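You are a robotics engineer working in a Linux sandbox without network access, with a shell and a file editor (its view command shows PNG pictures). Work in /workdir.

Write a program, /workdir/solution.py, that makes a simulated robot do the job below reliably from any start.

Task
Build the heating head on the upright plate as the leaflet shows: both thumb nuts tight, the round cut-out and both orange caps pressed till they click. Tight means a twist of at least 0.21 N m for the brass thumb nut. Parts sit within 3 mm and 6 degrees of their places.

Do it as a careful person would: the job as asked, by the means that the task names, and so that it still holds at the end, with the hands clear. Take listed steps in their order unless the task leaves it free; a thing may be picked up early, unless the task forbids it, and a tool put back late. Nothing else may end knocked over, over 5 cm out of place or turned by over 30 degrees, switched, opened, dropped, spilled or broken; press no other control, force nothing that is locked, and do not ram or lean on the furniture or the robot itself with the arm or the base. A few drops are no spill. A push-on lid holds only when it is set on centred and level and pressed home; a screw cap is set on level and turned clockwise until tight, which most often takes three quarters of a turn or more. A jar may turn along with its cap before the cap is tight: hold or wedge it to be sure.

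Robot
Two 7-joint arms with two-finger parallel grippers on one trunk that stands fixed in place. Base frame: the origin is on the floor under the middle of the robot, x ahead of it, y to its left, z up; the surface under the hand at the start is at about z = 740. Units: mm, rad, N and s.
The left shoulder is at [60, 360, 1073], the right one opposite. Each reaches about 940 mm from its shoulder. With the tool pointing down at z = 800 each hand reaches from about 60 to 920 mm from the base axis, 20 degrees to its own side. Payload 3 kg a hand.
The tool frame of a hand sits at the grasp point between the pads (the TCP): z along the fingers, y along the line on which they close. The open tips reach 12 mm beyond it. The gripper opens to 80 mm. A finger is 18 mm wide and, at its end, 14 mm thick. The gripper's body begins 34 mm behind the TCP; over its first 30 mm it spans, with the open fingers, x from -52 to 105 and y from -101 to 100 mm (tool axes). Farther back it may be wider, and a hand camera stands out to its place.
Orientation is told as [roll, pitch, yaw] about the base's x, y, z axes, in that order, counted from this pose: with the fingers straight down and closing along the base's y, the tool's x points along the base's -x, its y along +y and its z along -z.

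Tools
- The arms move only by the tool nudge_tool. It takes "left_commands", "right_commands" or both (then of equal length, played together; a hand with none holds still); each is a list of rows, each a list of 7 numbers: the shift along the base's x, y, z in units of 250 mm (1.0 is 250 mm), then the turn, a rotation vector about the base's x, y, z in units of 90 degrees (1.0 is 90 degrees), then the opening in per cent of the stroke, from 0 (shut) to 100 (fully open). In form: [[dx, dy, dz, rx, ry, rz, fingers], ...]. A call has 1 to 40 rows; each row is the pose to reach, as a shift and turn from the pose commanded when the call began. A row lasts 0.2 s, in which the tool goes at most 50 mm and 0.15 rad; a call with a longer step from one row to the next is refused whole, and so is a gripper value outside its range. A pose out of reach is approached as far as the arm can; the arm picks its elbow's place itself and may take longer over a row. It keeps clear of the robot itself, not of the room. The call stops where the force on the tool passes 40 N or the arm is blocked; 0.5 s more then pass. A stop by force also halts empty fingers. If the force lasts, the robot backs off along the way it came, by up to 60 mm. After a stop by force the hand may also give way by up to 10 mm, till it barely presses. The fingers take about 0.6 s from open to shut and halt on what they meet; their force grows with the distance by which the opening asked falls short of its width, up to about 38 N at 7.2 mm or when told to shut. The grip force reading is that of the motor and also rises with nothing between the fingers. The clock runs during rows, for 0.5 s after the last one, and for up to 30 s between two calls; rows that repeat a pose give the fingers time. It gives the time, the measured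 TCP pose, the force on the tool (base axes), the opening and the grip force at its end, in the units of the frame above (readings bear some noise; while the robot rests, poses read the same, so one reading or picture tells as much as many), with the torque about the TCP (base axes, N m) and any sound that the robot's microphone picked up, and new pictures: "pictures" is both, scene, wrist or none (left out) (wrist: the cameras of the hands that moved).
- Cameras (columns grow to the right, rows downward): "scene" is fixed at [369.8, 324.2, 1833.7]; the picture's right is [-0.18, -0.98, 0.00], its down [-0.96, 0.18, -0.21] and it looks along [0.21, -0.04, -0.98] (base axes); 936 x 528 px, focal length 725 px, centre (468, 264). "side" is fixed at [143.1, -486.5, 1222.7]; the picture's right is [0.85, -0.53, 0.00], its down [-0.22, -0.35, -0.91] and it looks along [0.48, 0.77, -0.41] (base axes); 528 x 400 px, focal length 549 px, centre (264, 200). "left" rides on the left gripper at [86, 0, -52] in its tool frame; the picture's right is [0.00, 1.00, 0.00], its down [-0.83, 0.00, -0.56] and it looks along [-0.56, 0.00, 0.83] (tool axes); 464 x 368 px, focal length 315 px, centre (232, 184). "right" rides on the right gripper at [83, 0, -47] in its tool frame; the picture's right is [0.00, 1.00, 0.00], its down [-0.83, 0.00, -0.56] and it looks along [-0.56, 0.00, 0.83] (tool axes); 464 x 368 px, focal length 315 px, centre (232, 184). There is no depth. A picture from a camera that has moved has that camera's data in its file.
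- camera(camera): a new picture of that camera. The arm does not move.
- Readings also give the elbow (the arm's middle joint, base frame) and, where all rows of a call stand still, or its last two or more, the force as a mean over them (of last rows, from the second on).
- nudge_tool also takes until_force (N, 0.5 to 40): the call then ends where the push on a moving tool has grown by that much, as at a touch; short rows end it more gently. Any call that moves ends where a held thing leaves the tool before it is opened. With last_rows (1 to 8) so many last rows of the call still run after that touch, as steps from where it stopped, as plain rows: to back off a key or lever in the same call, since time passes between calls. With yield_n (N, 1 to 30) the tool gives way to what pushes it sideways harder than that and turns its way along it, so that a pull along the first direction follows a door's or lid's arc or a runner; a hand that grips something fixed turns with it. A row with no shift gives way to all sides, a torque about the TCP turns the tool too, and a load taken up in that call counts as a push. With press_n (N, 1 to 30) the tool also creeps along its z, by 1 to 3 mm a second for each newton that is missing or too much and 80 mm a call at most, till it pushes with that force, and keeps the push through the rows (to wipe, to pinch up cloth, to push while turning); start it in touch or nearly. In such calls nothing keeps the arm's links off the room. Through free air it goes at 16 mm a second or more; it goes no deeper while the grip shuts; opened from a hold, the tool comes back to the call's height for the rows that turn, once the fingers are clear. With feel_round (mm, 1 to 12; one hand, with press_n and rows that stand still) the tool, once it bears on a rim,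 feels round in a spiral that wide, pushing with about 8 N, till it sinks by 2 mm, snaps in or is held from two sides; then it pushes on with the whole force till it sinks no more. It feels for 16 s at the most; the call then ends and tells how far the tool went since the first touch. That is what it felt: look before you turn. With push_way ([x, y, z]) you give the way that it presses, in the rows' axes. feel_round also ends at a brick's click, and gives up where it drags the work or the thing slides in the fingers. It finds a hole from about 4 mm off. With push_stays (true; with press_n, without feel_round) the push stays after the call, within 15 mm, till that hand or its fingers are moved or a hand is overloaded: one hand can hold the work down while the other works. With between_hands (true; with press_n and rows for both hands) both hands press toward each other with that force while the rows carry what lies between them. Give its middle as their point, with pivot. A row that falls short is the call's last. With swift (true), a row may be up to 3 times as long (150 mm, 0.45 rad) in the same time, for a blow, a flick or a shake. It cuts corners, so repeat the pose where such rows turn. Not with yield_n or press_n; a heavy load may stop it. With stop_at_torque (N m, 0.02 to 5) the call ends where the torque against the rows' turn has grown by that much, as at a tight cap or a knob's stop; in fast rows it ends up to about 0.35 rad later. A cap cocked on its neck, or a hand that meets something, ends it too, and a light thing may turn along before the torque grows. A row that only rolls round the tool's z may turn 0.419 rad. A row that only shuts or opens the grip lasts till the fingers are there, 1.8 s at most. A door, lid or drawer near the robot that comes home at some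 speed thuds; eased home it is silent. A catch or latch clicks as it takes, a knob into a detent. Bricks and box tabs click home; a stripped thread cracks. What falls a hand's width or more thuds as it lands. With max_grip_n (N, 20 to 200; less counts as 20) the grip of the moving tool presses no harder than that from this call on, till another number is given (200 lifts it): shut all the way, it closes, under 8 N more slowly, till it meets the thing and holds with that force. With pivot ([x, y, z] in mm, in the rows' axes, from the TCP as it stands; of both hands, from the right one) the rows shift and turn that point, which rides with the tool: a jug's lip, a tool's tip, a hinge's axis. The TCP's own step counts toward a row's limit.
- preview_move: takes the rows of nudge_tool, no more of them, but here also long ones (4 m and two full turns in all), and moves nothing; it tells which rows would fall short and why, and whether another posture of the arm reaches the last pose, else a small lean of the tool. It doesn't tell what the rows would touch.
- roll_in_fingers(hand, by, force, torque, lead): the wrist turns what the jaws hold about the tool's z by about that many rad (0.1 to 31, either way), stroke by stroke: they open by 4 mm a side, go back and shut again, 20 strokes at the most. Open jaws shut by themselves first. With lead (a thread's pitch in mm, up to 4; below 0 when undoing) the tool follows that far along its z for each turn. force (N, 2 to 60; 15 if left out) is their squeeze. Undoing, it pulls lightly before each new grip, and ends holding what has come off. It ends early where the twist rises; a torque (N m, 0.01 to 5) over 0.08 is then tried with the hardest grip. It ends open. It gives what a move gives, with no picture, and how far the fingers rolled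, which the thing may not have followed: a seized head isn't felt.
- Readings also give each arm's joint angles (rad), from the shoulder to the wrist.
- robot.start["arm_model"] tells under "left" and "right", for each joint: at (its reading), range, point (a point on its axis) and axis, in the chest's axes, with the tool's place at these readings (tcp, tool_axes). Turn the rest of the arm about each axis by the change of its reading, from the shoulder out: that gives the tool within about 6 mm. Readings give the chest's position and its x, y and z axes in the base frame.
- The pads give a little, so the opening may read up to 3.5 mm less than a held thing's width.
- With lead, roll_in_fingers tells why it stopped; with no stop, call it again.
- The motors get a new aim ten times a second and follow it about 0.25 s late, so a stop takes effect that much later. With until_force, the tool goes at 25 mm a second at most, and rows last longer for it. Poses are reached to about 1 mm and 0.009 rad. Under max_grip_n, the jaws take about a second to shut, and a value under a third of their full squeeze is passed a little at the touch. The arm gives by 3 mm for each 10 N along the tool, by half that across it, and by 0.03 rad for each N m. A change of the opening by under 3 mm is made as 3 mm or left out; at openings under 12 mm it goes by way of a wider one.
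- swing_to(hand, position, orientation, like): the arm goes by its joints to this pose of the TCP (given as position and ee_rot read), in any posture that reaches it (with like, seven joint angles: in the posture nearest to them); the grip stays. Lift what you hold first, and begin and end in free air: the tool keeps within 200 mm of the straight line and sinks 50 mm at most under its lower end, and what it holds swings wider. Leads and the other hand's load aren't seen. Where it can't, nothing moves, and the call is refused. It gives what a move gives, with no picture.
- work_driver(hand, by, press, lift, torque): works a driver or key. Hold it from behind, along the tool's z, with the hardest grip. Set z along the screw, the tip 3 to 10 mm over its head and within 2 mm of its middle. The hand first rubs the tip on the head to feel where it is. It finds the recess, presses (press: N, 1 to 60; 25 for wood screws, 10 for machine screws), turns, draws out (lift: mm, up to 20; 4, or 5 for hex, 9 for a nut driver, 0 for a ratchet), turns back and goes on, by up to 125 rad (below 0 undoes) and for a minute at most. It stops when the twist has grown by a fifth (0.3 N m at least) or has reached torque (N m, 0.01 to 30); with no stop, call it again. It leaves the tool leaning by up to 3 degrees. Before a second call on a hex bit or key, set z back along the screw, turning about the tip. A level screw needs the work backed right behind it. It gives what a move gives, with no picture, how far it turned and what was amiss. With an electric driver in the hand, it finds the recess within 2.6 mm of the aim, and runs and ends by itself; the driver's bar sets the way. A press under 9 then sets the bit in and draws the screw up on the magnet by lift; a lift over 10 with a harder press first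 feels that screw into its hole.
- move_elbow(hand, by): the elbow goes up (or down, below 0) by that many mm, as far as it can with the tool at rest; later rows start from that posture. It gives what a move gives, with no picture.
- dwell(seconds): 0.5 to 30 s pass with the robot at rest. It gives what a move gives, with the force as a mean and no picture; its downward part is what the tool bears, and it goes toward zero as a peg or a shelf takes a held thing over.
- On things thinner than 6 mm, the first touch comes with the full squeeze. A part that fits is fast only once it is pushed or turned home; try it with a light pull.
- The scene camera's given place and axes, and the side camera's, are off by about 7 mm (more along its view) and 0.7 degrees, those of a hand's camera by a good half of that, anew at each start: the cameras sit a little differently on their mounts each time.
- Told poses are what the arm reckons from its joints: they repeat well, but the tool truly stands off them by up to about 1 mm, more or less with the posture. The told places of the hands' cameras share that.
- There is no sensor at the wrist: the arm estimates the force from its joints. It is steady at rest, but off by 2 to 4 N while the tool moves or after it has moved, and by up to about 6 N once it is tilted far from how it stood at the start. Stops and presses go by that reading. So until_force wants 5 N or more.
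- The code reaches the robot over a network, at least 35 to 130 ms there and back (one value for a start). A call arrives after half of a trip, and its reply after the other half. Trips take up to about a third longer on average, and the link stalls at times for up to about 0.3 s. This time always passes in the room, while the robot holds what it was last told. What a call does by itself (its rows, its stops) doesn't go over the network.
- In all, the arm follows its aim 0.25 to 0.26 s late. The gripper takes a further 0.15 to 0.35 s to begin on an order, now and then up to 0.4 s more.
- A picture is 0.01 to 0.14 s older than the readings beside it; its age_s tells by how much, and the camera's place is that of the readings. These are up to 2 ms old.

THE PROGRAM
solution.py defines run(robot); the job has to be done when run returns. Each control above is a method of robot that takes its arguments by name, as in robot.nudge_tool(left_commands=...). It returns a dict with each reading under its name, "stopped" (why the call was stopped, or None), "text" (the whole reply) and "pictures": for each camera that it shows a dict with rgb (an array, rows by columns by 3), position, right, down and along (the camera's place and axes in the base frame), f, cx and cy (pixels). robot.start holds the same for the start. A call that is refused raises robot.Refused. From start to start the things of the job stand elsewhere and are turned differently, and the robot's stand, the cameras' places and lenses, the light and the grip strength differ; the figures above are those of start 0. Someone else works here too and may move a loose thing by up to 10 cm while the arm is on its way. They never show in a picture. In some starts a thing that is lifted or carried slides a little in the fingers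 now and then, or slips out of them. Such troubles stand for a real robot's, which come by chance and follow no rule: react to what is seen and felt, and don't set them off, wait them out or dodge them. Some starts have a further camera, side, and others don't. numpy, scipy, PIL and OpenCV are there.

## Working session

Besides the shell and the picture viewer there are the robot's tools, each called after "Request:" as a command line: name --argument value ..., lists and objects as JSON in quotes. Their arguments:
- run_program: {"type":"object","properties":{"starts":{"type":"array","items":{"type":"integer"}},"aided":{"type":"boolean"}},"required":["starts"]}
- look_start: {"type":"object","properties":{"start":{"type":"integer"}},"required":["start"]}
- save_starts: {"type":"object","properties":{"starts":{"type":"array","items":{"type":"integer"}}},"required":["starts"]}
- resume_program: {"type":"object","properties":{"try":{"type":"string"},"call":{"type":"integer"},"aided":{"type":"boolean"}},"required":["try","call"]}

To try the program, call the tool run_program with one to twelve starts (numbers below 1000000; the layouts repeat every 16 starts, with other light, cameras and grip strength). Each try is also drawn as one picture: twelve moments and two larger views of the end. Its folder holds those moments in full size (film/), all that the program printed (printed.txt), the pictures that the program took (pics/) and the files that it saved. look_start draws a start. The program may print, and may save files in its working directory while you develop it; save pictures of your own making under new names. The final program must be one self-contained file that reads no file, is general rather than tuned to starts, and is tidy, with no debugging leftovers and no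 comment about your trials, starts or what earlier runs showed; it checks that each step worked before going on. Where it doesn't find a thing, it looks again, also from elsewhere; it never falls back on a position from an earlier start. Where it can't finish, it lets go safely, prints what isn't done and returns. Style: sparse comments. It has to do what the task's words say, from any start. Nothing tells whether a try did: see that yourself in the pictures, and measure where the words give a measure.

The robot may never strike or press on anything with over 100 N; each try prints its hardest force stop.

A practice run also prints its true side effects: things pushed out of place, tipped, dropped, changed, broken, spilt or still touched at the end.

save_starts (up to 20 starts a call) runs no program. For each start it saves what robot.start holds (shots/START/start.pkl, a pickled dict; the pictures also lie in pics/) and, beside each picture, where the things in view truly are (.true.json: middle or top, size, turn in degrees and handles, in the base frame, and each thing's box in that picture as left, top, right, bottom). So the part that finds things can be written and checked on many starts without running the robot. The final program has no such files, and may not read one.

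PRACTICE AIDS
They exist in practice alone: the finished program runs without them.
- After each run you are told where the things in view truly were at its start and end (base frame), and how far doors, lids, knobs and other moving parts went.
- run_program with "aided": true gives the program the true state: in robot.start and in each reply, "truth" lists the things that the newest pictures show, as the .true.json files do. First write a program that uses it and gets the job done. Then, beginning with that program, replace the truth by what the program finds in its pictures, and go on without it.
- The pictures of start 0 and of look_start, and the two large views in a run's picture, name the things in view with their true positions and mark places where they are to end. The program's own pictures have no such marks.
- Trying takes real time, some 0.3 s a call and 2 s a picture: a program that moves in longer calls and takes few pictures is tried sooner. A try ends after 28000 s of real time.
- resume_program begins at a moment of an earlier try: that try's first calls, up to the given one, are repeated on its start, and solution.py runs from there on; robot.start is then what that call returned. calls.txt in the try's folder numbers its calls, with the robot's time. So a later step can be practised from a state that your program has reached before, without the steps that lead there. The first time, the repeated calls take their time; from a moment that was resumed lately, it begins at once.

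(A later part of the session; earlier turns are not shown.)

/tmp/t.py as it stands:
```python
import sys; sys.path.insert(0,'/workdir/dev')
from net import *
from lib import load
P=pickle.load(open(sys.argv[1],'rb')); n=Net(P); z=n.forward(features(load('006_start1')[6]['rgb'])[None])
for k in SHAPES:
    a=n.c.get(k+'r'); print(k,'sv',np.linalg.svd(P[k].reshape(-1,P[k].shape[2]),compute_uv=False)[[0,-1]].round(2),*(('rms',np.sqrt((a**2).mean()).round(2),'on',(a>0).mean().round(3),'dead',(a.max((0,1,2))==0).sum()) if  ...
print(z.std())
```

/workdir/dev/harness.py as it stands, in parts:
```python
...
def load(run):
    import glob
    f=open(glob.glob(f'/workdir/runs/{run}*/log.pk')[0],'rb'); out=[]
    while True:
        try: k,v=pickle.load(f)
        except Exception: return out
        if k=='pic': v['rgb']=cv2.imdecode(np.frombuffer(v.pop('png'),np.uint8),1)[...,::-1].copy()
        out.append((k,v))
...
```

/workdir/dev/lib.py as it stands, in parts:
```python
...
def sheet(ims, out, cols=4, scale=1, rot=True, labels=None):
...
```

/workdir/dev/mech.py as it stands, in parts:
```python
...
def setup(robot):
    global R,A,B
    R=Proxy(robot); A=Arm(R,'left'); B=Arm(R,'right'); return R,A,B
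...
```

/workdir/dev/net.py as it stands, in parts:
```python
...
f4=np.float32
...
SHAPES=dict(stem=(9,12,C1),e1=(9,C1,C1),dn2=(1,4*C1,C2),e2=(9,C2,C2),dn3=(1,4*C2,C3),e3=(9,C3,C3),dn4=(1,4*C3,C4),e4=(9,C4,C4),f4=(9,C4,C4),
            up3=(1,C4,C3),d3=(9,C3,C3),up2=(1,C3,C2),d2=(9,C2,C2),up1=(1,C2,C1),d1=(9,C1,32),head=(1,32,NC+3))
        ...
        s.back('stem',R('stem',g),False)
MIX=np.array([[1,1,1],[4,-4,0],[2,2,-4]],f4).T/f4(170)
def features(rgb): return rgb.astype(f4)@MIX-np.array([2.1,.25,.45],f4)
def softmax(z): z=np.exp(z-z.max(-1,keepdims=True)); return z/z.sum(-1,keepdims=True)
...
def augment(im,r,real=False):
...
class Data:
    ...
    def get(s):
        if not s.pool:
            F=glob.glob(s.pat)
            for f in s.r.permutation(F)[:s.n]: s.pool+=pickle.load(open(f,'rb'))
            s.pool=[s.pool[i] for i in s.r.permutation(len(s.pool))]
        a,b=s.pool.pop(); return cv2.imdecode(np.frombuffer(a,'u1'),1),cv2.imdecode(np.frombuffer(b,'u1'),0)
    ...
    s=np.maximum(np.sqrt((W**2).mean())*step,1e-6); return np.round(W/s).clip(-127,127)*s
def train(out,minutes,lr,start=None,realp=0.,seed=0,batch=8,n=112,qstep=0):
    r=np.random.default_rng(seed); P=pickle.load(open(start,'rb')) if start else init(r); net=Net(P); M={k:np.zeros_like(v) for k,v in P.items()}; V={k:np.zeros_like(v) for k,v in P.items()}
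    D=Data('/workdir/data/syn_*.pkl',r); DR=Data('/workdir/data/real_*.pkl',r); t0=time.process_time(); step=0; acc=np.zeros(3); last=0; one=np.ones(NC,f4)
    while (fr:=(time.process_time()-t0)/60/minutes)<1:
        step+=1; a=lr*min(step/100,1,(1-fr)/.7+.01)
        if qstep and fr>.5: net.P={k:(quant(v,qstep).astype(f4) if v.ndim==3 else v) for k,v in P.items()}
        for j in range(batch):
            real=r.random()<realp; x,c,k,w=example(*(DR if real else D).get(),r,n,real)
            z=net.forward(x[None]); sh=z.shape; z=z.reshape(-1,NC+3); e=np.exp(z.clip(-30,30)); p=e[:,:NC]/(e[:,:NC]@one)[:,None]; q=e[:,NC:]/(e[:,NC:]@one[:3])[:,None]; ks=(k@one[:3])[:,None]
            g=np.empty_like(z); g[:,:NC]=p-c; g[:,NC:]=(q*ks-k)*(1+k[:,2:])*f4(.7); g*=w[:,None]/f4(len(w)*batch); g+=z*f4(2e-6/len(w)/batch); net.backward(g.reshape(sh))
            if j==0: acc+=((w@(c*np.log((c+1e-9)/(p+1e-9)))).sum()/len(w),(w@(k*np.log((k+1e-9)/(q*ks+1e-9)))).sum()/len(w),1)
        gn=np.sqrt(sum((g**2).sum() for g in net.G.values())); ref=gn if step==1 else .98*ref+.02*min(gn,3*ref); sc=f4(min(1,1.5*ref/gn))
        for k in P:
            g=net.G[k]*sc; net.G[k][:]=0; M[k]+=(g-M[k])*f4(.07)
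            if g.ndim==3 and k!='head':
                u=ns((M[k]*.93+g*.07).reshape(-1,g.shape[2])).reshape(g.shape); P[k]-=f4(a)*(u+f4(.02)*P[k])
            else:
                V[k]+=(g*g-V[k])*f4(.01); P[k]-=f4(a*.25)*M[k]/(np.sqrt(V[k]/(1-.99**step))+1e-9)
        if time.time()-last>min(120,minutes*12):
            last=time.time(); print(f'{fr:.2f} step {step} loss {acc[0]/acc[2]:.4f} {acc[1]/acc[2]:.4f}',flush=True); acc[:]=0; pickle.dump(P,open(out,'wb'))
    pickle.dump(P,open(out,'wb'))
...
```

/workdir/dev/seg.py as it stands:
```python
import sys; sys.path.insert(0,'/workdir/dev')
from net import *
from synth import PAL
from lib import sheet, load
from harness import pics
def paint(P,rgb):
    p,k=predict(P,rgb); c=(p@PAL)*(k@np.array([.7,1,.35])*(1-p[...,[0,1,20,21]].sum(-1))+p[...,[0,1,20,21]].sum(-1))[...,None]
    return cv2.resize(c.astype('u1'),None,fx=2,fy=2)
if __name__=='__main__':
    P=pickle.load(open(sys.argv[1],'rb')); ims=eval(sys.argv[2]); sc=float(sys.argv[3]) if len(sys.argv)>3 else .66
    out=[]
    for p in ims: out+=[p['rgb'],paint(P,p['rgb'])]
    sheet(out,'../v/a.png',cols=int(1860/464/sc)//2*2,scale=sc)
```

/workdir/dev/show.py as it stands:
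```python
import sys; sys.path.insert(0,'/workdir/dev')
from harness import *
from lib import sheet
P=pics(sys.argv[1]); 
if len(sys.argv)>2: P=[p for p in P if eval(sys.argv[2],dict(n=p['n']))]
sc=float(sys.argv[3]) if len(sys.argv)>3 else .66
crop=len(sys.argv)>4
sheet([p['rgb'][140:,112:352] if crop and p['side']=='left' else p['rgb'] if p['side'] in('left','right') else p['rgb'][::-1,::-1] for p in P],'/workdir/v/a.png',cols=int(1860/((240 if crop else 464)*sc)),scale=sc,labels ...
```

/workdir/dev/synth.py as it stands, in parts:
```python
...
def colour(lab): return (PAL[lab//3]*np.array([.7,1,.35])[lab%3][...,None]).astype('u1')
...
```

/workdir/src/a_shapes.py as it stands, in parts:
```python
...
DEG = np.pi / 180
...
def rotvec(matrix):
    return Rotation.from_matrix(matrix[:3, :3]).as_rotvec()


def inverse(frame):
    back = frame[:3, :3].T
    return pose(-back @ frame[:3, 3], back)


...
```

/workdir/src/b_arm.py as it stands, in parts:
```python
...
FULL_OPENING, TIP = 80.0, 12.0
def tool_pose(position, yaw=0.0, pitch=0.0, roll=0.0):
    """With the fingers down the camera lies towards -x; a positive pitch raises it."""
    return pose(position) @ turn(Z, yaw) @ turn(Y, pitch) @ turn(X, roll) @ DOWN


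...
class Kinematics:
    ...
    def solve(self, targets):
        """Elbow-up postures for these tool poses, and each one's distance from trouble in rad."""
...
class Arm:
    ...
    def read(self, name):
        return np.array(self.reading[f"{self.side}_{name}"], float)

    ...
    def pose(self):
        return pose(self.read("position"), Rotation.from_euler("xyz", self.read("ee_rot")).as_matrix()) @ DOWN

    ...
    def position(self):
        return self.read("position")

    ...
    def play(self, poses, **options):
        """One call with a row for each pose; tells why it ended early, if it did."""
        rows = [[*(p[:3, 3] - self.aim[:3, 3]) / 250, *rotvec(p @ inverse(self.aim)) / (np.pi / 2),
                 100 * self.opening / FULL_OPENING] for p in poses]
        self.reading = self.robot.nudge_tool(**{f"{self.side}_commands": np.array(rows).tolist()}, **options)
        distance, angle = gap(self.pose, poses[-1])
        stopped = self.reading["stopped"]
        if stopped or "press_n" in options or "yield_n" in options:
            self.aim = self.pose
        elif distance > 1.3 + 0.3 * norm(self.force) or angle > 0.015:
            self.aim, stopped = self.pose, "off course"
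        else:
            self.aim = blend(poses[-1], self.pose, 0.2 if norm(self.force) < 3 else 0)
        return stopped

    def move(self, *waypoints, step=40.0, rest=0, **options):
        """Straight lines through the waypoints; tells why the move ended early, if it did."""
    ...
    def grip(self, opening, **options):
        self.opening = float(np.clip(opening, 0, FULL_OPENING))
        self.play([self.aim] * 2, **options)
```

```bash
cd /workdir/dev; python3 - <<'E'
s=open('net.py').read()
a=s.index("        for k in P:\n            g=net.G[k]*sc"); b=s.index("        if time.time()-last>")
s=s[:a]+'''        for k in SHAPES:
            g=np.vstack([net.G[k].reshape(-1,SHAPES[k][2]),net.G[k+'b']])*sc; net.G[k][:]=0; net.G[k+'b'][:]=0
            if step==1: O[k]=dict(M=g*0,V=g*0,L=g@g.T,R=g.T@g,QL=np.eye(len(g),dtype=f4),QR=np.eye(g.shape[1],dtype=f4))
            o=O[k]; o['M']+=(g-o['M'])*f4(.06); QL,QR=o['QL'],o['QR']; h=QL.T@g@QR; o['V']+=(h*h-o['V'])*f4(.01); v=o['V']/f4(1-.99**step)
            u=QL@((QL.T@o['M']@QR)/(np.sqrt(v+v.mean()*f4(1e-7))+f4(1e-12)))@QR.T*f4(a)
            P[k]-=u[:-1].reshape(P[k].shape)+f4(a*wd)*P[k]; P[k+'b']-=u[-1]
            o['L']+=(g@g.T-o['L'])*f4(.01); o['R']+=(g.T@g-o['R'])*f4(.01)
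            if step%(10 if step<200 else 50)==3:
                NL,NR=(np.linalg.eigh(o[x].astype(float))[1].astype(f4) for x in 'LR'); o['V']=((NL.T@QL)**2)@o['V']@((QR.T@NR)**2); o['QL'],o['QR']=NL,NR
'''+s[b:]
s=s.replace("M={k:np.zeros_like(v) for k,v in P.items()}; V={k:np.zeros_like(v) for k,v in P.items()}","O={}").replace("qstep=0):","qstep=0,wd=.02):").replace("if j==0: acc","if j<3: acc")
open('net.py','w').write(s)
E
for lr in 0.003 0.008; do python3 net.py "out='t$lr.pkl',minutes=1.5,lr=$lr"; done; python3 /tmp/t.py t0.008.pkl; ls ../data | wc -l
```

```text
0.00 step 1 loss 2.4706 0.2528
0.20 step 271 loss 1.5276 0.4492
0.40 step 562 loss 0.7271 0.2443
0.60 step 844 loss 0.6180 0.2140
0.80 step 1096 loss 0.4914 0.1903
0.99 step 1363 loss 0.4451 0.1678
0.00 step 1 loss 5.2640 0.8453
0.20 step 286 loss 1.2834 0.3802
0.40 step 576 loss 0.7369 0.2609
0.60 step 872 loss 0.6471 0.2234
0.80 step 1163 loss 0.5164 0.1841
1.00 step 1440 loss 0.4639 0.1708
stem sv [2.69 0.62] rms 0.34 on 0.355 dead 0
e1 sv [2.39 0.98] rms 0.55 on 0.575 dead 0
dn2 sv [2.41 0.62] rms 0.4 on 0.325 dead 1
e2 sv [2.67 1.17] rms 0.48 on 0.337 dead 0
dn3 sv [2.71 0.69] rms 0.41 on 0.242 dead 0
e3 sv [3.23 1.16] rms 0.52 on 0.281 dead 0
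dn4 sv [2.71 0.93] rms 0.47 on 0.18 dead 1
e4 sv [3.14 1.08] rms 0.74 on 0.333 dead 0
f4 sv [3.12 1.11] rms 0.69 on 0.173 dead 0
up3 sv [1.35 0.  ]
d3 sv [2.93 1.03] rms 0.82 on 0.269 dead 0
up2 sv [1.03 0.08]
d2 sv [2.52 0.96] rms 1.07 on 0.387 dead 0
up1 sv [1.14 0.09]
d1 sv [2.41 0.66] rms 2.19 on 0.513 dead 0
head sv [2.75 0.15]
3.7343252
27
```

```bash
cd /workdir/dev; cat > /tmp/v.py <<'E'
import sys; sys.path.insert(0,'/workdir/dev')
from seg import *
from synth import colour
P=pickle.load(open(sys.argv[1],'rb')); r=np.random.default_rng(1); D=Data('/workdir/data/syn_*.pkl',r,1); out=[]
for i in range(24):
    im,lab=D.get(); x=augment(im,r).astype('u1'); out+=[x,colour(lab)[::2,::2],paint(P,x)]
sheet(out,'../v/a.png',cols=12)
E
python3 /tmp/v.py t0.003.pkl
```

```text
(no output)
```

View /workdir/v/a.png

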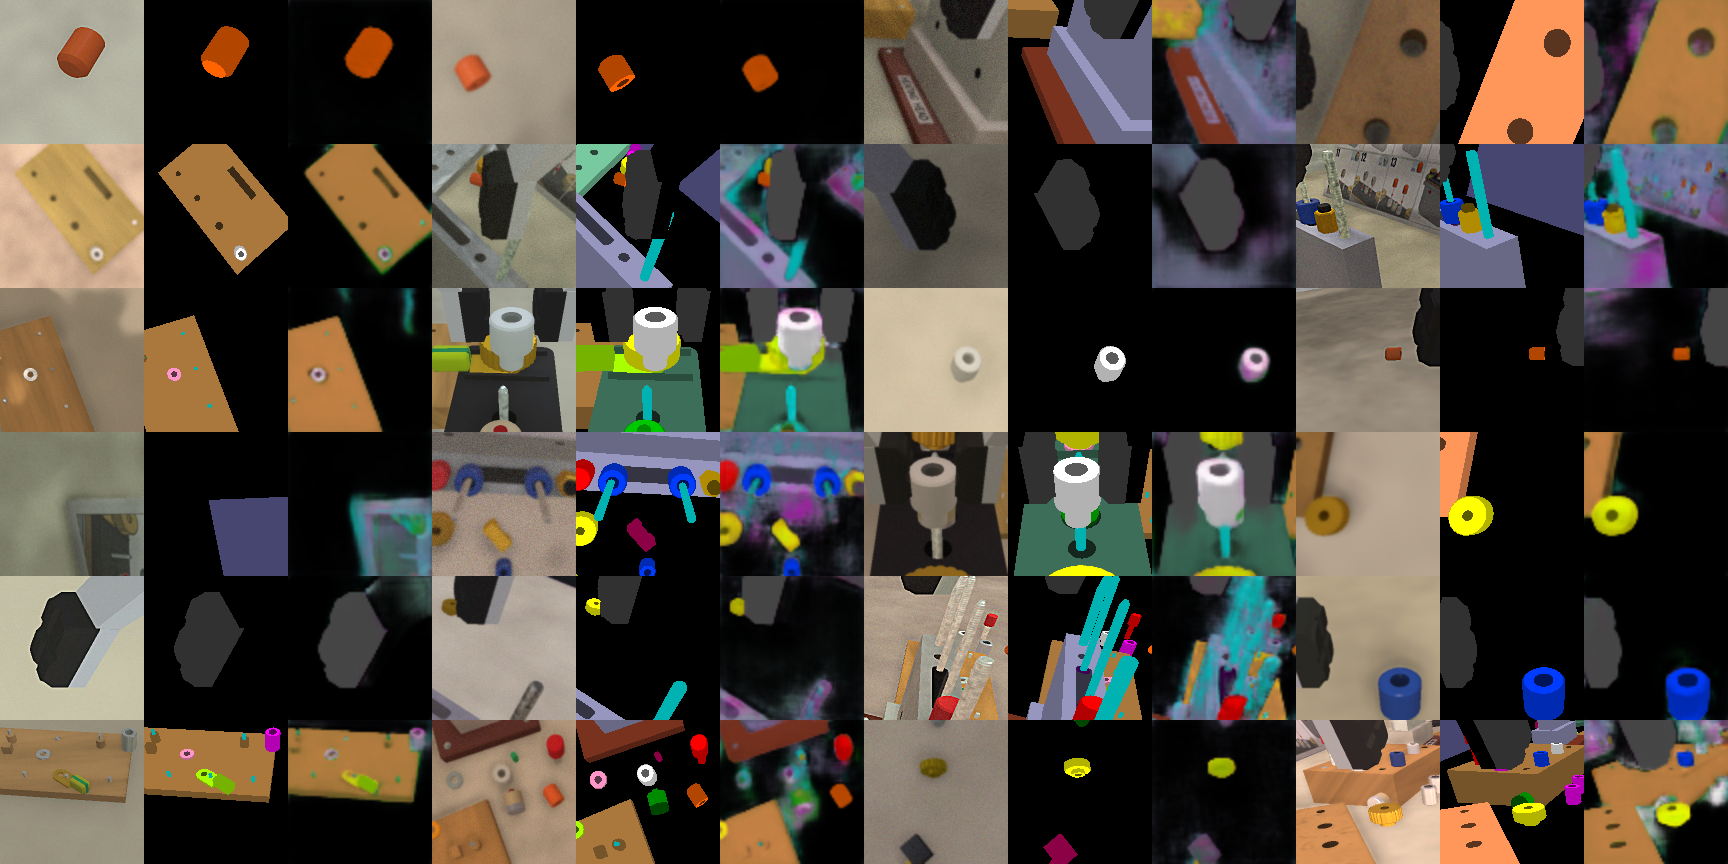

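```bash
cd /workdir/dev; python3 - <<'E'
s=open('net.py').read()
s=s.replace("MIX=np.array([[1,1,1],[4,-4,0],[2,2,-4]],f4).T/f4(170)\ndef features(rgb): return rgb.astype(f4)@MIX-np.array([2.1,.25,.45],f4)","MIX=np.array([[1,1,1],[6,-6,0],[3,3,-6]],f4).T\ndef features(rgb): return np.log((rgb.astype(f4)+30)/np.array([170,160,145],f4))@MIX")
open('net.py','w').write(s)
E
nohup python3 net.py "out='n1.pkl',minutes=45,lr=0.003,batch=12" > /tmp/n1.log 2>&1 &
cd /workdir; cat > solution.py <<'E'
import sys; sys.path.insert(0,'/workdir/dev')
from mech import *
def run(robot):
    R,A,B=setup(robot)
    r=np.random.default_rng(int(abs(A.position[0]*10)))
    B.move(tool_pose((330,-420,1100)))
    V=[(400,330,0,20),(420,690,0,20),(700,730,20,15),(640,700,-90,15),(760,540,-60,15),(620,500,0,5),(590,300,0,0),(760,330,0,28),(720,330,-90,10),(700,250,-135,10),
       (600,330,-90,0),(450,420,-60,0),(480,150,45,0),(600,200,90,0),(760,200,70,10),(740,60,0,15),(720,-60,-20,15),(600,0,90,10),(560,70,0,15),(430,-20,0,20)]
    for i,(x,y,yaw,pitch) in enumerate(V):
        A.opening=float(r.choice([80,80,r.uniform(0,80)]))
        T=tool_pose((x+r.normal(0,10),y+r.normal(0,15),r.uniform(975,1020)),(yaw+r.normal(0,5))*DEG,pitch*DEG)
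        A.move(T,rest=2); R.camera(camera='left')
    A.move(tool_pose((450,-30,960),0,0)); 
    A.move(tool_pose((420,400,1000),0,0))
    for w in (80,60,40,20,8):
        A.grip(w); A.play([A.aim]*2); R.camera(camera='left')
E
python3 - <<'E'
import pickle
exec(open('/workdir/src/a_shapes.py').read()+open('/workdir/src/b_arm.py').read())
s=pickle.load(open('/workdir/shots/0/start.pkl','rb'))
K=Kinematics(s['arm_model']['left'],pose(s['chest position'],np.array(s['chest axes']).T))
V=[(400,330,0,20),(420,690,0,20),(700,730,20,15),(640,700,-90,15),(760,540,-60,15),(620,500,0,5),(590,300,0,0),(760,330,0,28),(720,330,-90,10),(700,250,-135,10),
       (600,330,-90,0),(450,420,-60,0),(480,150,45,0),(600,200,90,0),(760,200,70,10),(740,60,0,15),(720,-60,-20,15),(600,0,90,10),(560,70,0,15),(430,-20,0,20)]
T=np.array([tool_pose((x,y,1000),a*DEG,p*DEG) for x,y,a,p in V]+[tool_pose((655,300,1000),-90*DEG)])
import time; t=time.time(); q,m=K.solve(T); print(time.time()-t)
for v,a,b in zip(V+[0],q,m): print(v,a.round(2),round(b,2))
E
```

```text
0.015464544296264648
(400, 330, 0, 20) [ 0.07 -0.33  0.    2.57  0.03  1.25  0.06] 0.47
(420, 690, 0, 20) [-0.67  0.06 -0.    2.15 -0.23  1.22 -0.56] 0.89
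(700, 730, 20, 15) [-0.51  1.11 -0.    0.47 -0.04  1.82 -0.17] -1.0
(640, 700, -90, 15) [-0.48  0.38 -0.    1.77 -0.3   0.89 -1.88] 0.79
(760, 540, -60, 15) [-0.19  0.68 -0.    1.25 -0.25  1.31 -1.16] 0.7
(620, 500, 0, 5) [-0.24  0.2  -0.    1.98 -0.02  1.05 -0.23] 0.95
(590, 300, 0, 0) [0.11 0.04 0.   2.21 0.   0.89 0.11] 0.79
(760, 330, 0, 28) [0.04 1.05 0.   0.58 0.02 2.   0.04] -1.0
(720, 330, -90, 10) [ 0.09  0.41 -0.    1.69 -0.2   1.07 -1.39] 0.97
(700, 250, -135, 10) [ 0.2   0.32 -0.    1.85 -0.19  0.88 -2.04] 0.78
(600, 330, -90, 0) [ 0.06  0.06 -0.    2.19  0.    0.89 -1.52] 0.79
(450, 420, -60, 0) [-0.15 -0.37 -0.    2.66  0.    0.85 -1.2 ] 0.38
(480, 150, 45, 0) [ 0.46 -0.14  0.    2.43  0.    0.85  1.25] 0.61
(600, 200, 90, 0) [ 0.29  0.12 -0.    2.1   0.    0.91  1.86] 0.22
(760, 200, 70, 10) [0.18 0.62 0.   1.36 0.18 1.2  1.34] 0.74
(740, 60, 0, 15) [0.38 1.11 0.   0.47 0.1  1.8  0.4 ] -1.0
(720, -60, -20, 15) [0.55 0.99 0.   0.7  0.05 1.7  0.2 ] -1.0
(600, 0, 90, 10) [0.56 0.33 0.   1.85 0.19 0.89 2.01] 0.06
(560, 70, 0, 15) [0.49 0.29 0.   1.83 0.13 1.25 0.43] 1.15
(430, -20, 0, 20) [0.72 0.17 0.   2.01 0.24 1.24 0.61] 1.03
0 [ 0.1   0.22 -0.    1.97  0.    0.95 -1.47] 0.85
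```

```bash
cd /workdir; sed -i 's/(700,730,20,15)/(660,700,20,5)/; s/(760,330,0,28)/(710,330,0,15)/; s/(740,60,0,15)/(700,80,0,5)/; s/(720,-60,-20,15)/(660,-40,-20,5)/; s/(600,0,90,10)/(600,0,65,10)/; s/(760,540,-60,15)/(740,540,-60,15)/; s/(760,200,70,10)/(740,200,70,10)/; s/(600,200,90,0)/(600,200,80,0)/' solution.py
```

```text
(no output)
```

Request:
run_program --starts '[16,17,18,19,20,21,22,23]'

```text
start 16: the program crashed; ended at 0 s after 1 calls; force stops 0; side effects: none; picture: runs/010_start16/film.png
truly, at the start (base frame, mm): hairpin heating element middle [632.0, 525.0, 804.0], turned -90.0 degrees; brass heat sensor middle [522.0, 412.0, 763.0], turned 21.0 degrees; red thermal link middle [477.0, 520.0, 758.0], turned 118.0 degrees; blue ceramic bead middle [684.0, 158.0, 746.0], turned -140.0 degrees; steel spacer middle [758.0, 261.0, 749.0], turned -62.0 degrees; white ceramic bush middle [574.0, 503.0, 775.0], turned -90.0 degrees; blue ceramic bead middle [655.0, -139.0, 746.0], turned -8.0 degrees; steel spacer middle [642.0, 156.0, 757.0], turned 92.0 degrees; white ceramic bush middle [574.0, 463.0, 775.0], turned -90.0 degrees; steel heat shield middle [722.0, 548.0, 746.0], turned -91.0 degrees; brown insulating pad middle [571.0, 252.0, 745.0], turned 95.0 degrees; black flange middle [744.0, 29.0, 746.0], turned 40.0 degrees; yellow earth tag middle [605.0, 83.0, 753.0], turned -102.0 degrees; steel washer middle [632.0, 38.0, 749.0], turned -94.0 degrees; brass thumb nut middle [507.0, -10.0, 747.0], turned -165.0 degrees; orange terminal cap middle [714.0, 417.0, 746.0], turned -75.0 degrees
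truly, at the end (base frame, mm): hairpin heating element middle [632.0, 525.0, 804.0], turned -90.0 degrees; brass heat sensor middle [522.0, 412.0, 763.0], turned 21.0 degrees; red thermal link middle [477.0, 520.0, 758.0], turned 118.0 degrees; blue ceramic bead middle [684.0, 158.0, 746.0], turned -140.0 degrees; steel spacer middle [758.0, 261.0, 749.0], turned -62.0 degrees; white ceramic bush middle [574.0, 503.0, 775.0], turned -90.0 degrees; blue ceramic bead middle [655.0, -139.0, 746.0], turned -8.0 degrees; steel spacer middle [642.0, 156.0, 757.0], turned 92.0 degrees; white ceramic bush middle [574.0, 463.0, 775.0], turned -90.0 degrees; steel heat shield middle [722.0, 548.0, 746.0], turned -91.0 degrees; brown insulating pad middle [571.0, 252.0, 745.0], turned 95.0 degrees; black flange middle [744.0, 29.0, 746.0], turned 40.0 degrees; yellow earth tag middle [605.0, 83.0, 753.0], turned -102.0 degrees; steel washer middle [632.0, 38.0, 749.0], turned -94.0 degrees; brass thumb nut middle [507.0, -10.0, 747.0], turned -165.0 degrees; orange terminal cap middle [714.0, 417.0, 746.0], turned -75.0 degrees
Traceback (most recent call last):
  File "solution.py", line 6, in run
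    B.move(tool_pose((330,-420,1100)))
    ~~~~~~^^^^^^^^^^^^^^^^^^^^^^^^^^^^
  File "<string>", line 419, in move
  File "<string>", line 398, in play
  File "/workdir/dev/harness.py", line 16, in call
    try: o=fn(**kw)
           ~~^^^^^^
Refused: 100.12499999999999 is not a number from 0 to 100

start 17: the program crashed; ended at 0 s after 1 calls; force stops 0; side effects: none; picture: runs/010_start17/film.png
truly, at the start (base frame, mm): hairpin heating element middle [682.0, 575.0, 804.0], turned -90.0 degrees; brass heat sensor middle [817.0, 524.0, 763.0], turned -62.0 degrees; red thermal link middle [671.0, 339.0, 768.0], turned -91.0 degrees; blue ceramic bead middle [661.0, 128.0, 754.0], turned 41.0 degrees; steel spacer middle [625.0, -43.0, 749.0], turned 22.0 degrees; white ceramic bush middle [624.0, 553.0, 775.0], turned -90.0 degrees; blue ceramic bead middle [530.0, 327.0, 746.0], turned 107.0 degrees; steel spacer middle [604.0, 265.0, 749.0], turned 174.0 degrees; white ceramic bush middle [624.0, 513.0, 775.0], turned -90.0 degrees; steel heat shield middle [701.0, 817.0, 746.0], turned 163.0 degrees; brown insulating pad middle [789.0, 195.0, 745.0], turned 176.0 degrees; black flange middle [829.0, 54.0, 746.0], turned -6.0 degrees; yellow earth tag middle [668.0, 160.0, 753.0], turned -88.0 degrees; steel washer middle [689.0, 85.0, 749.0], turned -79.0 degrees; brass thumb nut middle [829.0, 275.0, 747.0], turned -84.0 degrees; orange terminal cap middle [516.0, 582.0, 746.0], turned 54.0 degrees
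truly, at the end (base frame, mm): hairpin heating element middle [682.0, 575.0, 804.0], turned -90.0 degrees; brass heat sensor middle [817.0, 524.0, 763.0], turned -62.0 degrees; red thermal link middle [671.0, 339.0, 768.0], turned -91.0 degrees; blue ceramic bead middle [661.0, 128.0, 754.0], turned 41.0 degrees; steel spacer middle [625.0, -43.0, 749.0], turned 22.0 degrees; white ceramic bush middle [624.0, 553.0, 775.0], turned -90.0 degrees; blue ceramic bead middle [530.0, 327.0, 746.0], turned 107.0 degrees; steel spacer middle [604.0, 265.0, 749.0], turned 174.0 degrees; white ceramic bush middle [624.0, 513.0, 775.0], turned -90.0 degrees; steel heat shield middle [701.0, 817.0, 746.0], turned 163.0 degrees; brown insulating pad middle [789.0, 195.0, 745.0], turned 176.0 degrees; black flange middle [829.0, 54.0, 746.0], turned -6.0 degrees; yellow earth tag middle [668.0, 160.0, 753.0], turned -88.0 degrees; steel washer middle [689.0, 85.0, 749.0], turned -79.0 degrees; brass thumb nut middle [829.0, 275.0, 747.0], turned -84.0 degrees; orange terminal cap middle [516.0, 582.0, 746.0], turned 54.0 degrees
Traceback (most recent call last):
  File "solution.py", line 6, in run
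    B.move(tool_pose((330,-420,1100)))
    ~~~~~~^^^^^^^^^^^^^^^^^^^^^^^^^^^^
  File "<string>", line 419, in move
  File "<string>", line 398, in play
  File "/workdir/dev/harness.py", line 16, in call
    try: o=fn(**kw)
           ~~^^^^^^
Refused: 100.12499999999999 is not a number from 0 to 100

start 18: the program crashed; ended at 0 s after 1 calls; force stops 0; side effects: none; picture: runs/010_start18/film.png
truly, at the start (base frame, mm): hairpin heating element middle [582.0, 475.0, 804.0], turned -90.0 degrees; brass heat sensor middle [630.0, 479.0, 763.0], turned 5.0 degrees; red thermal link middle [486.0, 393.0, 758.0], turned 67.0 degrees; blue ceramic bead middle [692.0, -35.0, 746.0], turned 1.0 degrees; steel spacer middle [529.0, -97.0, 749.0], turned 133.0 degrees; white ceramic bush middle [524.0, 453.0, 775.0], turned -90.0 degrees; blue ceramic bead middle [646.0, -45.0, 746.0], turned -78.0 degrees; steel spacer middle [488.0, 181.0, 749.0], turned -10.0 degrees; white ceramic bush middle [524.0, 413.0, 775.0], turned -90.0 degrees; steel heat shield middle [707.0, 436.0, 746.0], turned -93.0 degrees; brown insulating pad middle [416.0, 268.0, 745.0], turned 7.0 degrees; black flange middle [687.0, 66.0, 746.0], turned 58.0 degrees; yellow earth tag middle [559.0, 36.0, 753.0], turned -80.0 degrees; steel washer middle [536.0, 79.0, 749.0], turned -73.0 degrees; brass thumb nut middle [783.0, -2.0, 747.0], turned 125.0 degrees; orange terminal cap middle [445.0, 433.0, 746.0], turned -98.0 degrees
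truly, at the end (base frame, mm): hairpin heating element middle [582.0, 475.0, 804.0], turned -90.0 degrees; brass heat sensor middle [630.0, 479.0, 763.0], turned 5.0 degrees; red thermal link middle [486.0, 393.0, 758.0], turned 67.0 degrees; blue ceramic bead middle [692.0, -35.0, 746.0], turned 1.0 degrees; steel spacer middle [529.0, -97.0, 749.0], turned 133.0 degrees; white ceramic bush middle [524.0, 453.0, 775.0], turned -90.0 degrees; blue ceramic bead middle [646.0, -45.0, 746.0], turned -78.0 degrees; steel spacer middle [488.0, 181.0, 749.0], turned -10.0 degrees; white ceramic bush middle [524.0, 413.0, 775.0], turned -90.0 degrees; steel heat shield middle [707.0, 436.0, 746.0], turned -93.0 degrees; brown insulating pad middle [416.0, 268.0, 745.0], turned 7.0 degrees; black flange middle [687.0, 66.0, 746.0], turned 58.0 degrees; yellow earth tag middle [559.0, 36.0, 753.0], turned -80.0 degrees; steel washer middle [536.0, 79.0, 749.0], turned -73.0 degrees; brass thumb nut middle [783.0, -2.0, 747.0], turned 125.0 degrees; orange terminal cap middle [445.0, 433.0, 746.0], turned -98.0 degrees
Traceback (most recent call last):
  File "solution.py", line 6, in run
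    B.move(tool_pose((330,-420,1100)))
    ~~~~~~^^^^^^^^^^^^^^^^^^^^^^^^^^^^
  File "<string>", line 419, in move
  File "<string>", line 398, in play
  File "/workdir/dev/harness.py", line 16, in call
    try: o=fn(**kw)
           ~~^^^^^^
Refused: 100.12499999999999 is not a number from 0 to 100

start 19: the program ran to its end; ended at 69 s after 58 calls; force stops 0; side effects: none; picture: runs/010_start19/film.png
truly, at the start (base frame, mm): hairpin heating element middle [582.0, 475.0, 804.0], turned -90.0 degrees; brass heat sensor middle [458.0, 307.0, 763.0], turned 140.0 degrees; red thermal link middle [741.0, 524.0, 758.0], turned 176.0 degrees; blue ceramic bead middle [752.0, 387.0, 746.0], turned -148.0 degrees; steel spacer middle [442.0, -28.0, 749.0], turned -60.0 degrees; white ceramic bush middle [524.0, 453.0, 775.0], turned -90.0 degrees; blue ceramic bead middle [739.0, 141.0, 746.0], turned -36.0 degrees; steel spacer middle [536.0, -128.0, 749.0], turned 2.0 degrees; white ceramic bush middle [524.0, 413.0, 775.0], turned -90.0 degrees; steel heat shield middle [715.0, 301.0, 746.0], turned -77.0 degrees; brown insulating pad middle [418.0, 169.0, 745.0], turned 72.0 degrees; black flange middle [707.0, 0.0, 746.0], turned 137.0 degrees; yellow earth tag middle [562.0, 33.0, 753.0], turned -96.0 degrees; steel washer middle [586.0, -14.0, 749.0], turned -107.0 degrees; brass thumb nut middle [476.0, -139.0, 747.0], turned 2.0 degrees; orange terminal cap middle [595.0, 672.0, 746.0], turned -84.0 degrees
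truly, at the end (base frame, mm): hairpin heating element middle [582.0, 475.0, 804.0], turned -90.0 degrees; brass heat sensor middle [458.0, 307.0, 763.0], turned 140.0 degrees; red thermal link middle [741.0, 524.0, 758.0], turned 176.0 degrees; blue ceramic bead middle [752.0, 387.0, 746.0], turned -148.0 degrees; steel spacer middle [442.0, -28.0, 749.0], turned -60.0 degrees; white ceramic bush middle [524.0, 453.0, 775.0], turned -90.0 degrees; blue ceramic bead middle [739.0, 141.0, 746.0], turned -36.0 degrees; steel spacer middle [536.0, -128.0, 749.0], turned 2.0 degrees; white ceramic bush middle [524.0, 413.0, 775.0], turned -90.0 degrees; steel heat shield middle [715.0, 301.0, 746.0], turned -77.0 degrees; brown insulating pad middle [418.0, 169.0, 745.0], turned 72.0 degrees; black flange middle [707.0, 0.0, 746.0], turned 137.0 degrees; yellow earth tag middle [562.0, 33.0, 753.0], turned -96.0 degrees; steel washer middle [586.0, -14.0, 749.0], turned -107.0 degrees; brass thumb nut middle [476.0, -139.0, 747.0], turned 2.0 degrees; orange terminal cap middle [595.0, 672.0, 746.0], turned -84.0 degrees

start 20: the program ran to its end; ended at 69 s after 58 calls; force stops 0; side effects: none; picture: runs/010_start20/film.png
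truly, at the start (base frame, mm): hairpin heating element middle [582.0, 525.0, 804.0], turned -90.0 degrees; brass heat sensor middle [477.0, 755.0, 763.0], turned 52.0 degrees; red thermal link middle [524.0, 262.0, 758.0], turned -90.0 degrees; blue ceramic bead middle [500.0, 323.0, 746.0], turned 123.0 degrees; steel spacer middle [683.0, 60.0, 749.0], turned -179.0 degrees; white ceramic bush middle [524.0, 503.0, 775.0], turned -90.0 degrees; blue ceramic bead middle [690.0, 336.0, 746.0], turned -135.0 degrees; steel spacer middle [457.0, -87.0, 749.0], turned 89.0 degrees; white ceramic bush middle [524.0, 463.0, 775.0], turned -90.0 degrees; steel heat shield middle [377.0, 278.0, 746.0], turned -179.0 degrees; brown insulating pad middle [370.0, 514.0, 745.0], turned -95.0 degrees; black flange middle [702.0, 169.0, 746.0], turned 40.0 degrees; yellow earth tag middle [559.0, 97.0, 753.0], turned -97.0 degrees; steel washer middle [565.0, 22.0, 749.0], turned -93.0 degrees; brass thumb nut middle [468.0, 167.0, 747.0], turned -68.0 degrees; orange terminal cap middle [469.0, 378.0, 746.0], turned 164.0 degrees
truly, at the end (base frame, mm): hairpin heating element middle [582.0, 525.0, 804.0], turned -90.0 degrees; brass heat sensor middle [477.0, 755.0, 763.0], turned 52.0 degrees; red thermal link middle [524.0, 262.0, 758.0], turned -90.0 degrees; blue ceramic bead middle [500.0, 323.0, 746.0], turned 123.0 degrees; steel spacer middle [683.0, 60.0, 749.0], turned -179.0 degrees; white ceramic bush middle [524.0, 503.0, 775.0], turned -90.0 degrees; blue ceramic bead middle [690.0, 336.0, 746.0], turned -135.0 degrees; steel spacer middle [457.0, -87.0, 749.0], turned 89.0 degrees; white ceramic bush middle [524.0, 463.0, 775.0], turned -90.0 degrees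; steel heat shield middle [377.0, 278.0, 746.0], turned -179.0 degrees; brown insulating pad middle [370.0, 514.0, 745.0], turned -95.0 degrees; black flange middle [702.0, 169.0, 746.0], turned 40.0 degrees; yellow earth tag middle [559.0, 97.0, 753.0], turned -97.0 degrees; steel washer middle [565.0, 22.0, 749.0], turned -93.0 degrees; brass thumb nut middle [468.0, 167.0, 747.0], turned -68.0 degrees; orange terminal cap middle [469.0, 378.0, 746.0], turned 164.0 degrees

start 21: the program crashed; ended at 0 s after 1 calls; force stops 0; side effects: none; picture: runs/010_start21/film.png
truly, at the start (base frame, mm): hairpin heating element middle [682.0, 525.0, 804.0], turned -90.0 degrees; brass heat sensor middle [515.0, 445.0, 763.0], turned 83.0 degrees; red thermal link middle [767.0, 310.0, 758.0], turned 75.0 degrees; blue ceramic bead middle [827.0, 265.0, 746.0], turned -171.0 degrees; steel spacer middle [619.0, 306.0, 749.0], turned 116.0 degrees; white ceramic bush middle [624.0, 503.0, 775.0], turned -90.0 degrees; blue ceramic bead middle [529.0, 261.0, 746.0], turned 32.0 degrees; steel spacer middle [575.0, -28.0, 749.0], turned 169.0 degrees; white ceramic bush middle [624.0, 463.0, 775.0], turned -90.0 degrees; steel heat shield middle [760.0, 563.0, 746.0], turned 99.0 degrees; brown insulating pad middle [525.0, 162.0, 745.0], turned 114.0 degrees; black flange middle [818.0, 99.0, 746.0], turned 114.0 degrees; yellow earth tag middle [654.0, 113.0, 758.0], turned -85.0 degrees; steel washer middle [665.0, 77.0, 749.0], turned -109.0 degrees; brass thumb nut middle [731.0, -45.0, 747.0], turned 37.0 degrees; orange terminal cap middle [609.0, 651.0, 746.0], turned -67.0 degrees
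truly, at the end (base frame, mm): hairpin heating element middle [682.0, 525.0, 804.0], turned -90.0 degrees; brass heat sensor middle [515.0, 445.0, 763.0], turned 83.0 degrees; red thermal link middle [767.0, 310.0, 758.0], turned 75.0 degrees; blue ceramic bead middle [827.0, 265.0, 746.0], turned -171.0 degrees; steel spacer middle [619.0, 306.0, 749.0], turned 116.0 degrees; white ceramic bush middle [624.0, 503.0, 775.0], turned -90.0 degrees; blue ceramic bead middle [529.0, 261.0, 746.0], turned 32.0 degrees; steel spacer middle [575.0, -28.0, 749.0], turned 169.0 degrees; white ceramic bush middle [624.0, 463.0, 775.0], turned -90.0 degrees; steel heat shield middle [760.0, 563.0, 746.0], turned 99.0 degrees; brown insulating pad middle [525.0, 162.0, 745.0], turned 114.0 degrees; black flange middle [818.0, 99.0, 746.0], turned 114.0 degrees; yellow earth tag middle [654.0, 113.0, 758.0], turned -85.0 degrees; steel washer middle [665.0, 77.0, 749.0], turned -109.0 degrees; brass thumb nut middle [731.0, -45.0, 747.0], turned 37.0 degrees; orange terminal cap middle [609.0, 651.0, 746.0], turned -67.0 degrees
Traceback (most recent call last):
  File "solution.py", line 6, in run
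    B.move(tool_pose((330,-420,1100)))
    ~~~~~~^^^^^^^^^^^^^^^^^^^^^^^^^^^^
  File "<string>", line 419, in move
  File "<string>", line 398, in play
  File "/workdir/dev/harness.py", line 16, in call
    try: o=fn(**kw)
           ~~^^^^^^
Refused: 100.12499999999999 is not a number from 0 to 100

start 22: the program ran to its end; ended at 72 s after 58 calls; force stops 0; side effects: none; picture: runs/010_start22/film.png
truly, at the start (base frame, mm): hairpin heating element middle [582.0, 675.0, 804.0], turned -90.0 degrees; brass heat sensor middle [510.0, 578.0, 763.0], turned -166.0 degrees; red thermal link middle [470.0, 552.0, 758.0], turned -128.0 degrees; blue ceramic bead middle [636.0, 591.0, 746.0], turned 65.0 degrees; steel spacer middle [382.0, 215.0, 749.0], turned -137.0 degrees; white ceramic bush middle [524.0, 653.0, 775.0], turned -90.0 degrees; blue ceramic bead middle [688.0, 501.0, 746.0], turned 135.0 degrees; steel spacer middle [463.0, 159.0, 749.0], turned -81.0 degrees; white ceramic bush middle [524.0, 613.0, 775.0], turned -90.0 degrees; steel heat shield middle [641.0, 892.0, 746.0], turned 99.0 degrees; brown insulating pad middle [407.0, 404.0, 745.0], turned -12.0 degrees; black flange middle [727.0, 289.0, 746.0], turned 108.0 degrees; yellow earth tag middle [552.0, 263.0, 757.0], turned -95.0 degrees; steel washer middle [546.0, 187.0, 749.0], turned -115.0 degrees; brass thumb nut middle [632.0, 106.0, 747.0], turned 81.0 degrees; orange terminal cap middle [745.0, 689.0, 746.0], turned -85.0 degrees
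truly, at the end (base frame, mm): hairpin heating element middle [582.0, 675.0, 804.0], turned -90.0 degrees; brass heat sensor middle [510.0, 578.0, 763.0], turned -166.0 degrees; red thermal link middle [470.0, 552.0, 758.0], turned -128.0 degrees; blue ceramic bead middle [636.0, 591.0, 746.0], turned 65.0 degrees; steel spacer middle [382.0, 215.0, 749.0], turned -137.0 degrees; white ceramic bush middle [524.0, 653.0, 775.0], turned -90.0 degrees; blue ceramic bead middle [688.0, 501.0, 746.0], turned 135.0 degrees; steel spacer middle [463.0, 159.0, 749.0], turned -81.0 degrees; white ceramic bush middle [524.0, 613.0, 775.0], turned -90.0 degrees; steel heat shield middle [641.0, 892.0, 746.0], turned 99.0 degrees; brown insulating pad middle [407.0, 404.0, 745.0], turned -12.0 degrees; black flange middle [727.0, 289.0, 746.0], turned 108.0 degrees; yellow earth tag middle [552.0, 263.0, 757.0], turned -95.0 degrees; steel washer middle [546.0, 187.0, 749.0], turned -115.0 degrees; brass thumb nut middle [632.0, 106.0, 747.0], turned 81.0 degrees; orange terminal cap middle [745.0, 689.0, 746.0], turned -85.0 degrees

start 23: the program ran to its end; ended at 69 s after 58 calls; force stops 0; side effects: none; picture: runs/010_start23/film.png
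truly, at the start (base frame, mm): hairpin heating element middle [632.0, 575.0, 804.0], turned -90.0 degrees; brass heat sensor middle [527.0, 714.0, 763.0], turned 76.0 degrees; red thermal link middle [692.0, 588.0, 758.0], turned -93.0 degrees; blue ceramic bead middle [518.0, 294.0, 746.0], turned 121.0 degrees; steel spacer middle [556.0, -62.0, 749.0], turned 178.0 degrees; white ceramic bush middle [574.0, 553.0, 775.0], turned -90.0 degrees; blue ceramic bead middle [498.0, 239.0, 746.0], turned 22.0 degrees; steel spacer middle [695.0, 137.0, 749.0], turned 151.0 degrees; white ceramic bush middle [574.0, 513.0, 775.0], turned -90.0 degrees; steel heat shield middle [828.0, 690.0, 746.0], turned -168.0 degrees; brown insulating pad middle [420.0, 350.0, 745.0], turned -50.0 degrees; black flange middle [773.0, 25.0, 746.0], turned 94.0 degrees; yellow earth tag middle [600.0, 133.0, 753.0], turned -91.0 degrees; steel washer middle [619.0, 72.0, 754.0], turned -83.0 degrees; brass thumb nut middle [786.0, 363.0, 747.0], turned 165.0 degrees; orange terminal cap middle [430.0, 551.0, 746.0], turned 150.0 degrees
truly, at the end (base frame, mm): hairpin heating element middle [632.0, 575.0, 804.0], turned -90.0 degrees; brass heat sensor middle [527.0, 714.0, 763.0], turned 76.0 degrees; red thermal link middle [692.0, 588.0, 758.0], turned -93.0 degrees; blue ceramic bead middle [518.0, 294.0, 746.0], turned 121.0 degrees; steel spacer middle [556.0, -62.0, 749.0], turned 178.0 degrees; white ceramic bush middle [574.0, 553.0, 775.0], turned -90.0 degrees; blue ceramic bead middle [498.0, 239.0, 746.0], turned 22.0 degrees; steel spacer middle [695.0, 137.0, 749.0], turned 151.0 degrees; white ceramic bush middle [574.0, 513.0, 775.0], turned -90.0 degrees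; steel heat shield middle [828.0, 690.0, 746.0], turned -168.0 degrees; brown insulating pad middle [420.0, 350.0, 745.0], turned -50.0 degrees; black flange middle [773.0, 25.0, 746.0], turned 94.0 degrees; yellow earth tag middle [600.0, 133.0, 753.0], turned -91.0 degrees; steel washer middle [619.0, 72.0, 754.0], turned -83.0 degrees; brass thumb nut middle [786.0, 363.0, 747.0], turned 165.0 degrees; orange terminal cap middle [430.0, 551.0, 746.0], turned 150.0 degrees
```

```bash
cd /workdir; python3 - <<'E'
s=open('src/b_arm.py').read()
s=s.replace("        rows = [[*(p[:3, 3] - self.aim[:3, 3]) / 250, *rotvec(p @ inverse(self.aim)) / (np.pi / 2),\n                 100 * self.opening / FULL_OPENING] for p in poses]","        percent = np.clip(100 * self.opening / FULL_OPENING, 0, 100)\n        rows = [[*(p[:3, 3] - self.aim[:3, 3]) / 250, *rotvec(p @ inverse(self.aim)) / (np.pi / 2), percent]\n                for p in poses]").replace("self.opening = float(np.clip(opening, 0, FULL_OPENING))","self.opening = opening")
open('src/b_arm.py','w').write(s)
E
```

```text
(no output)
```

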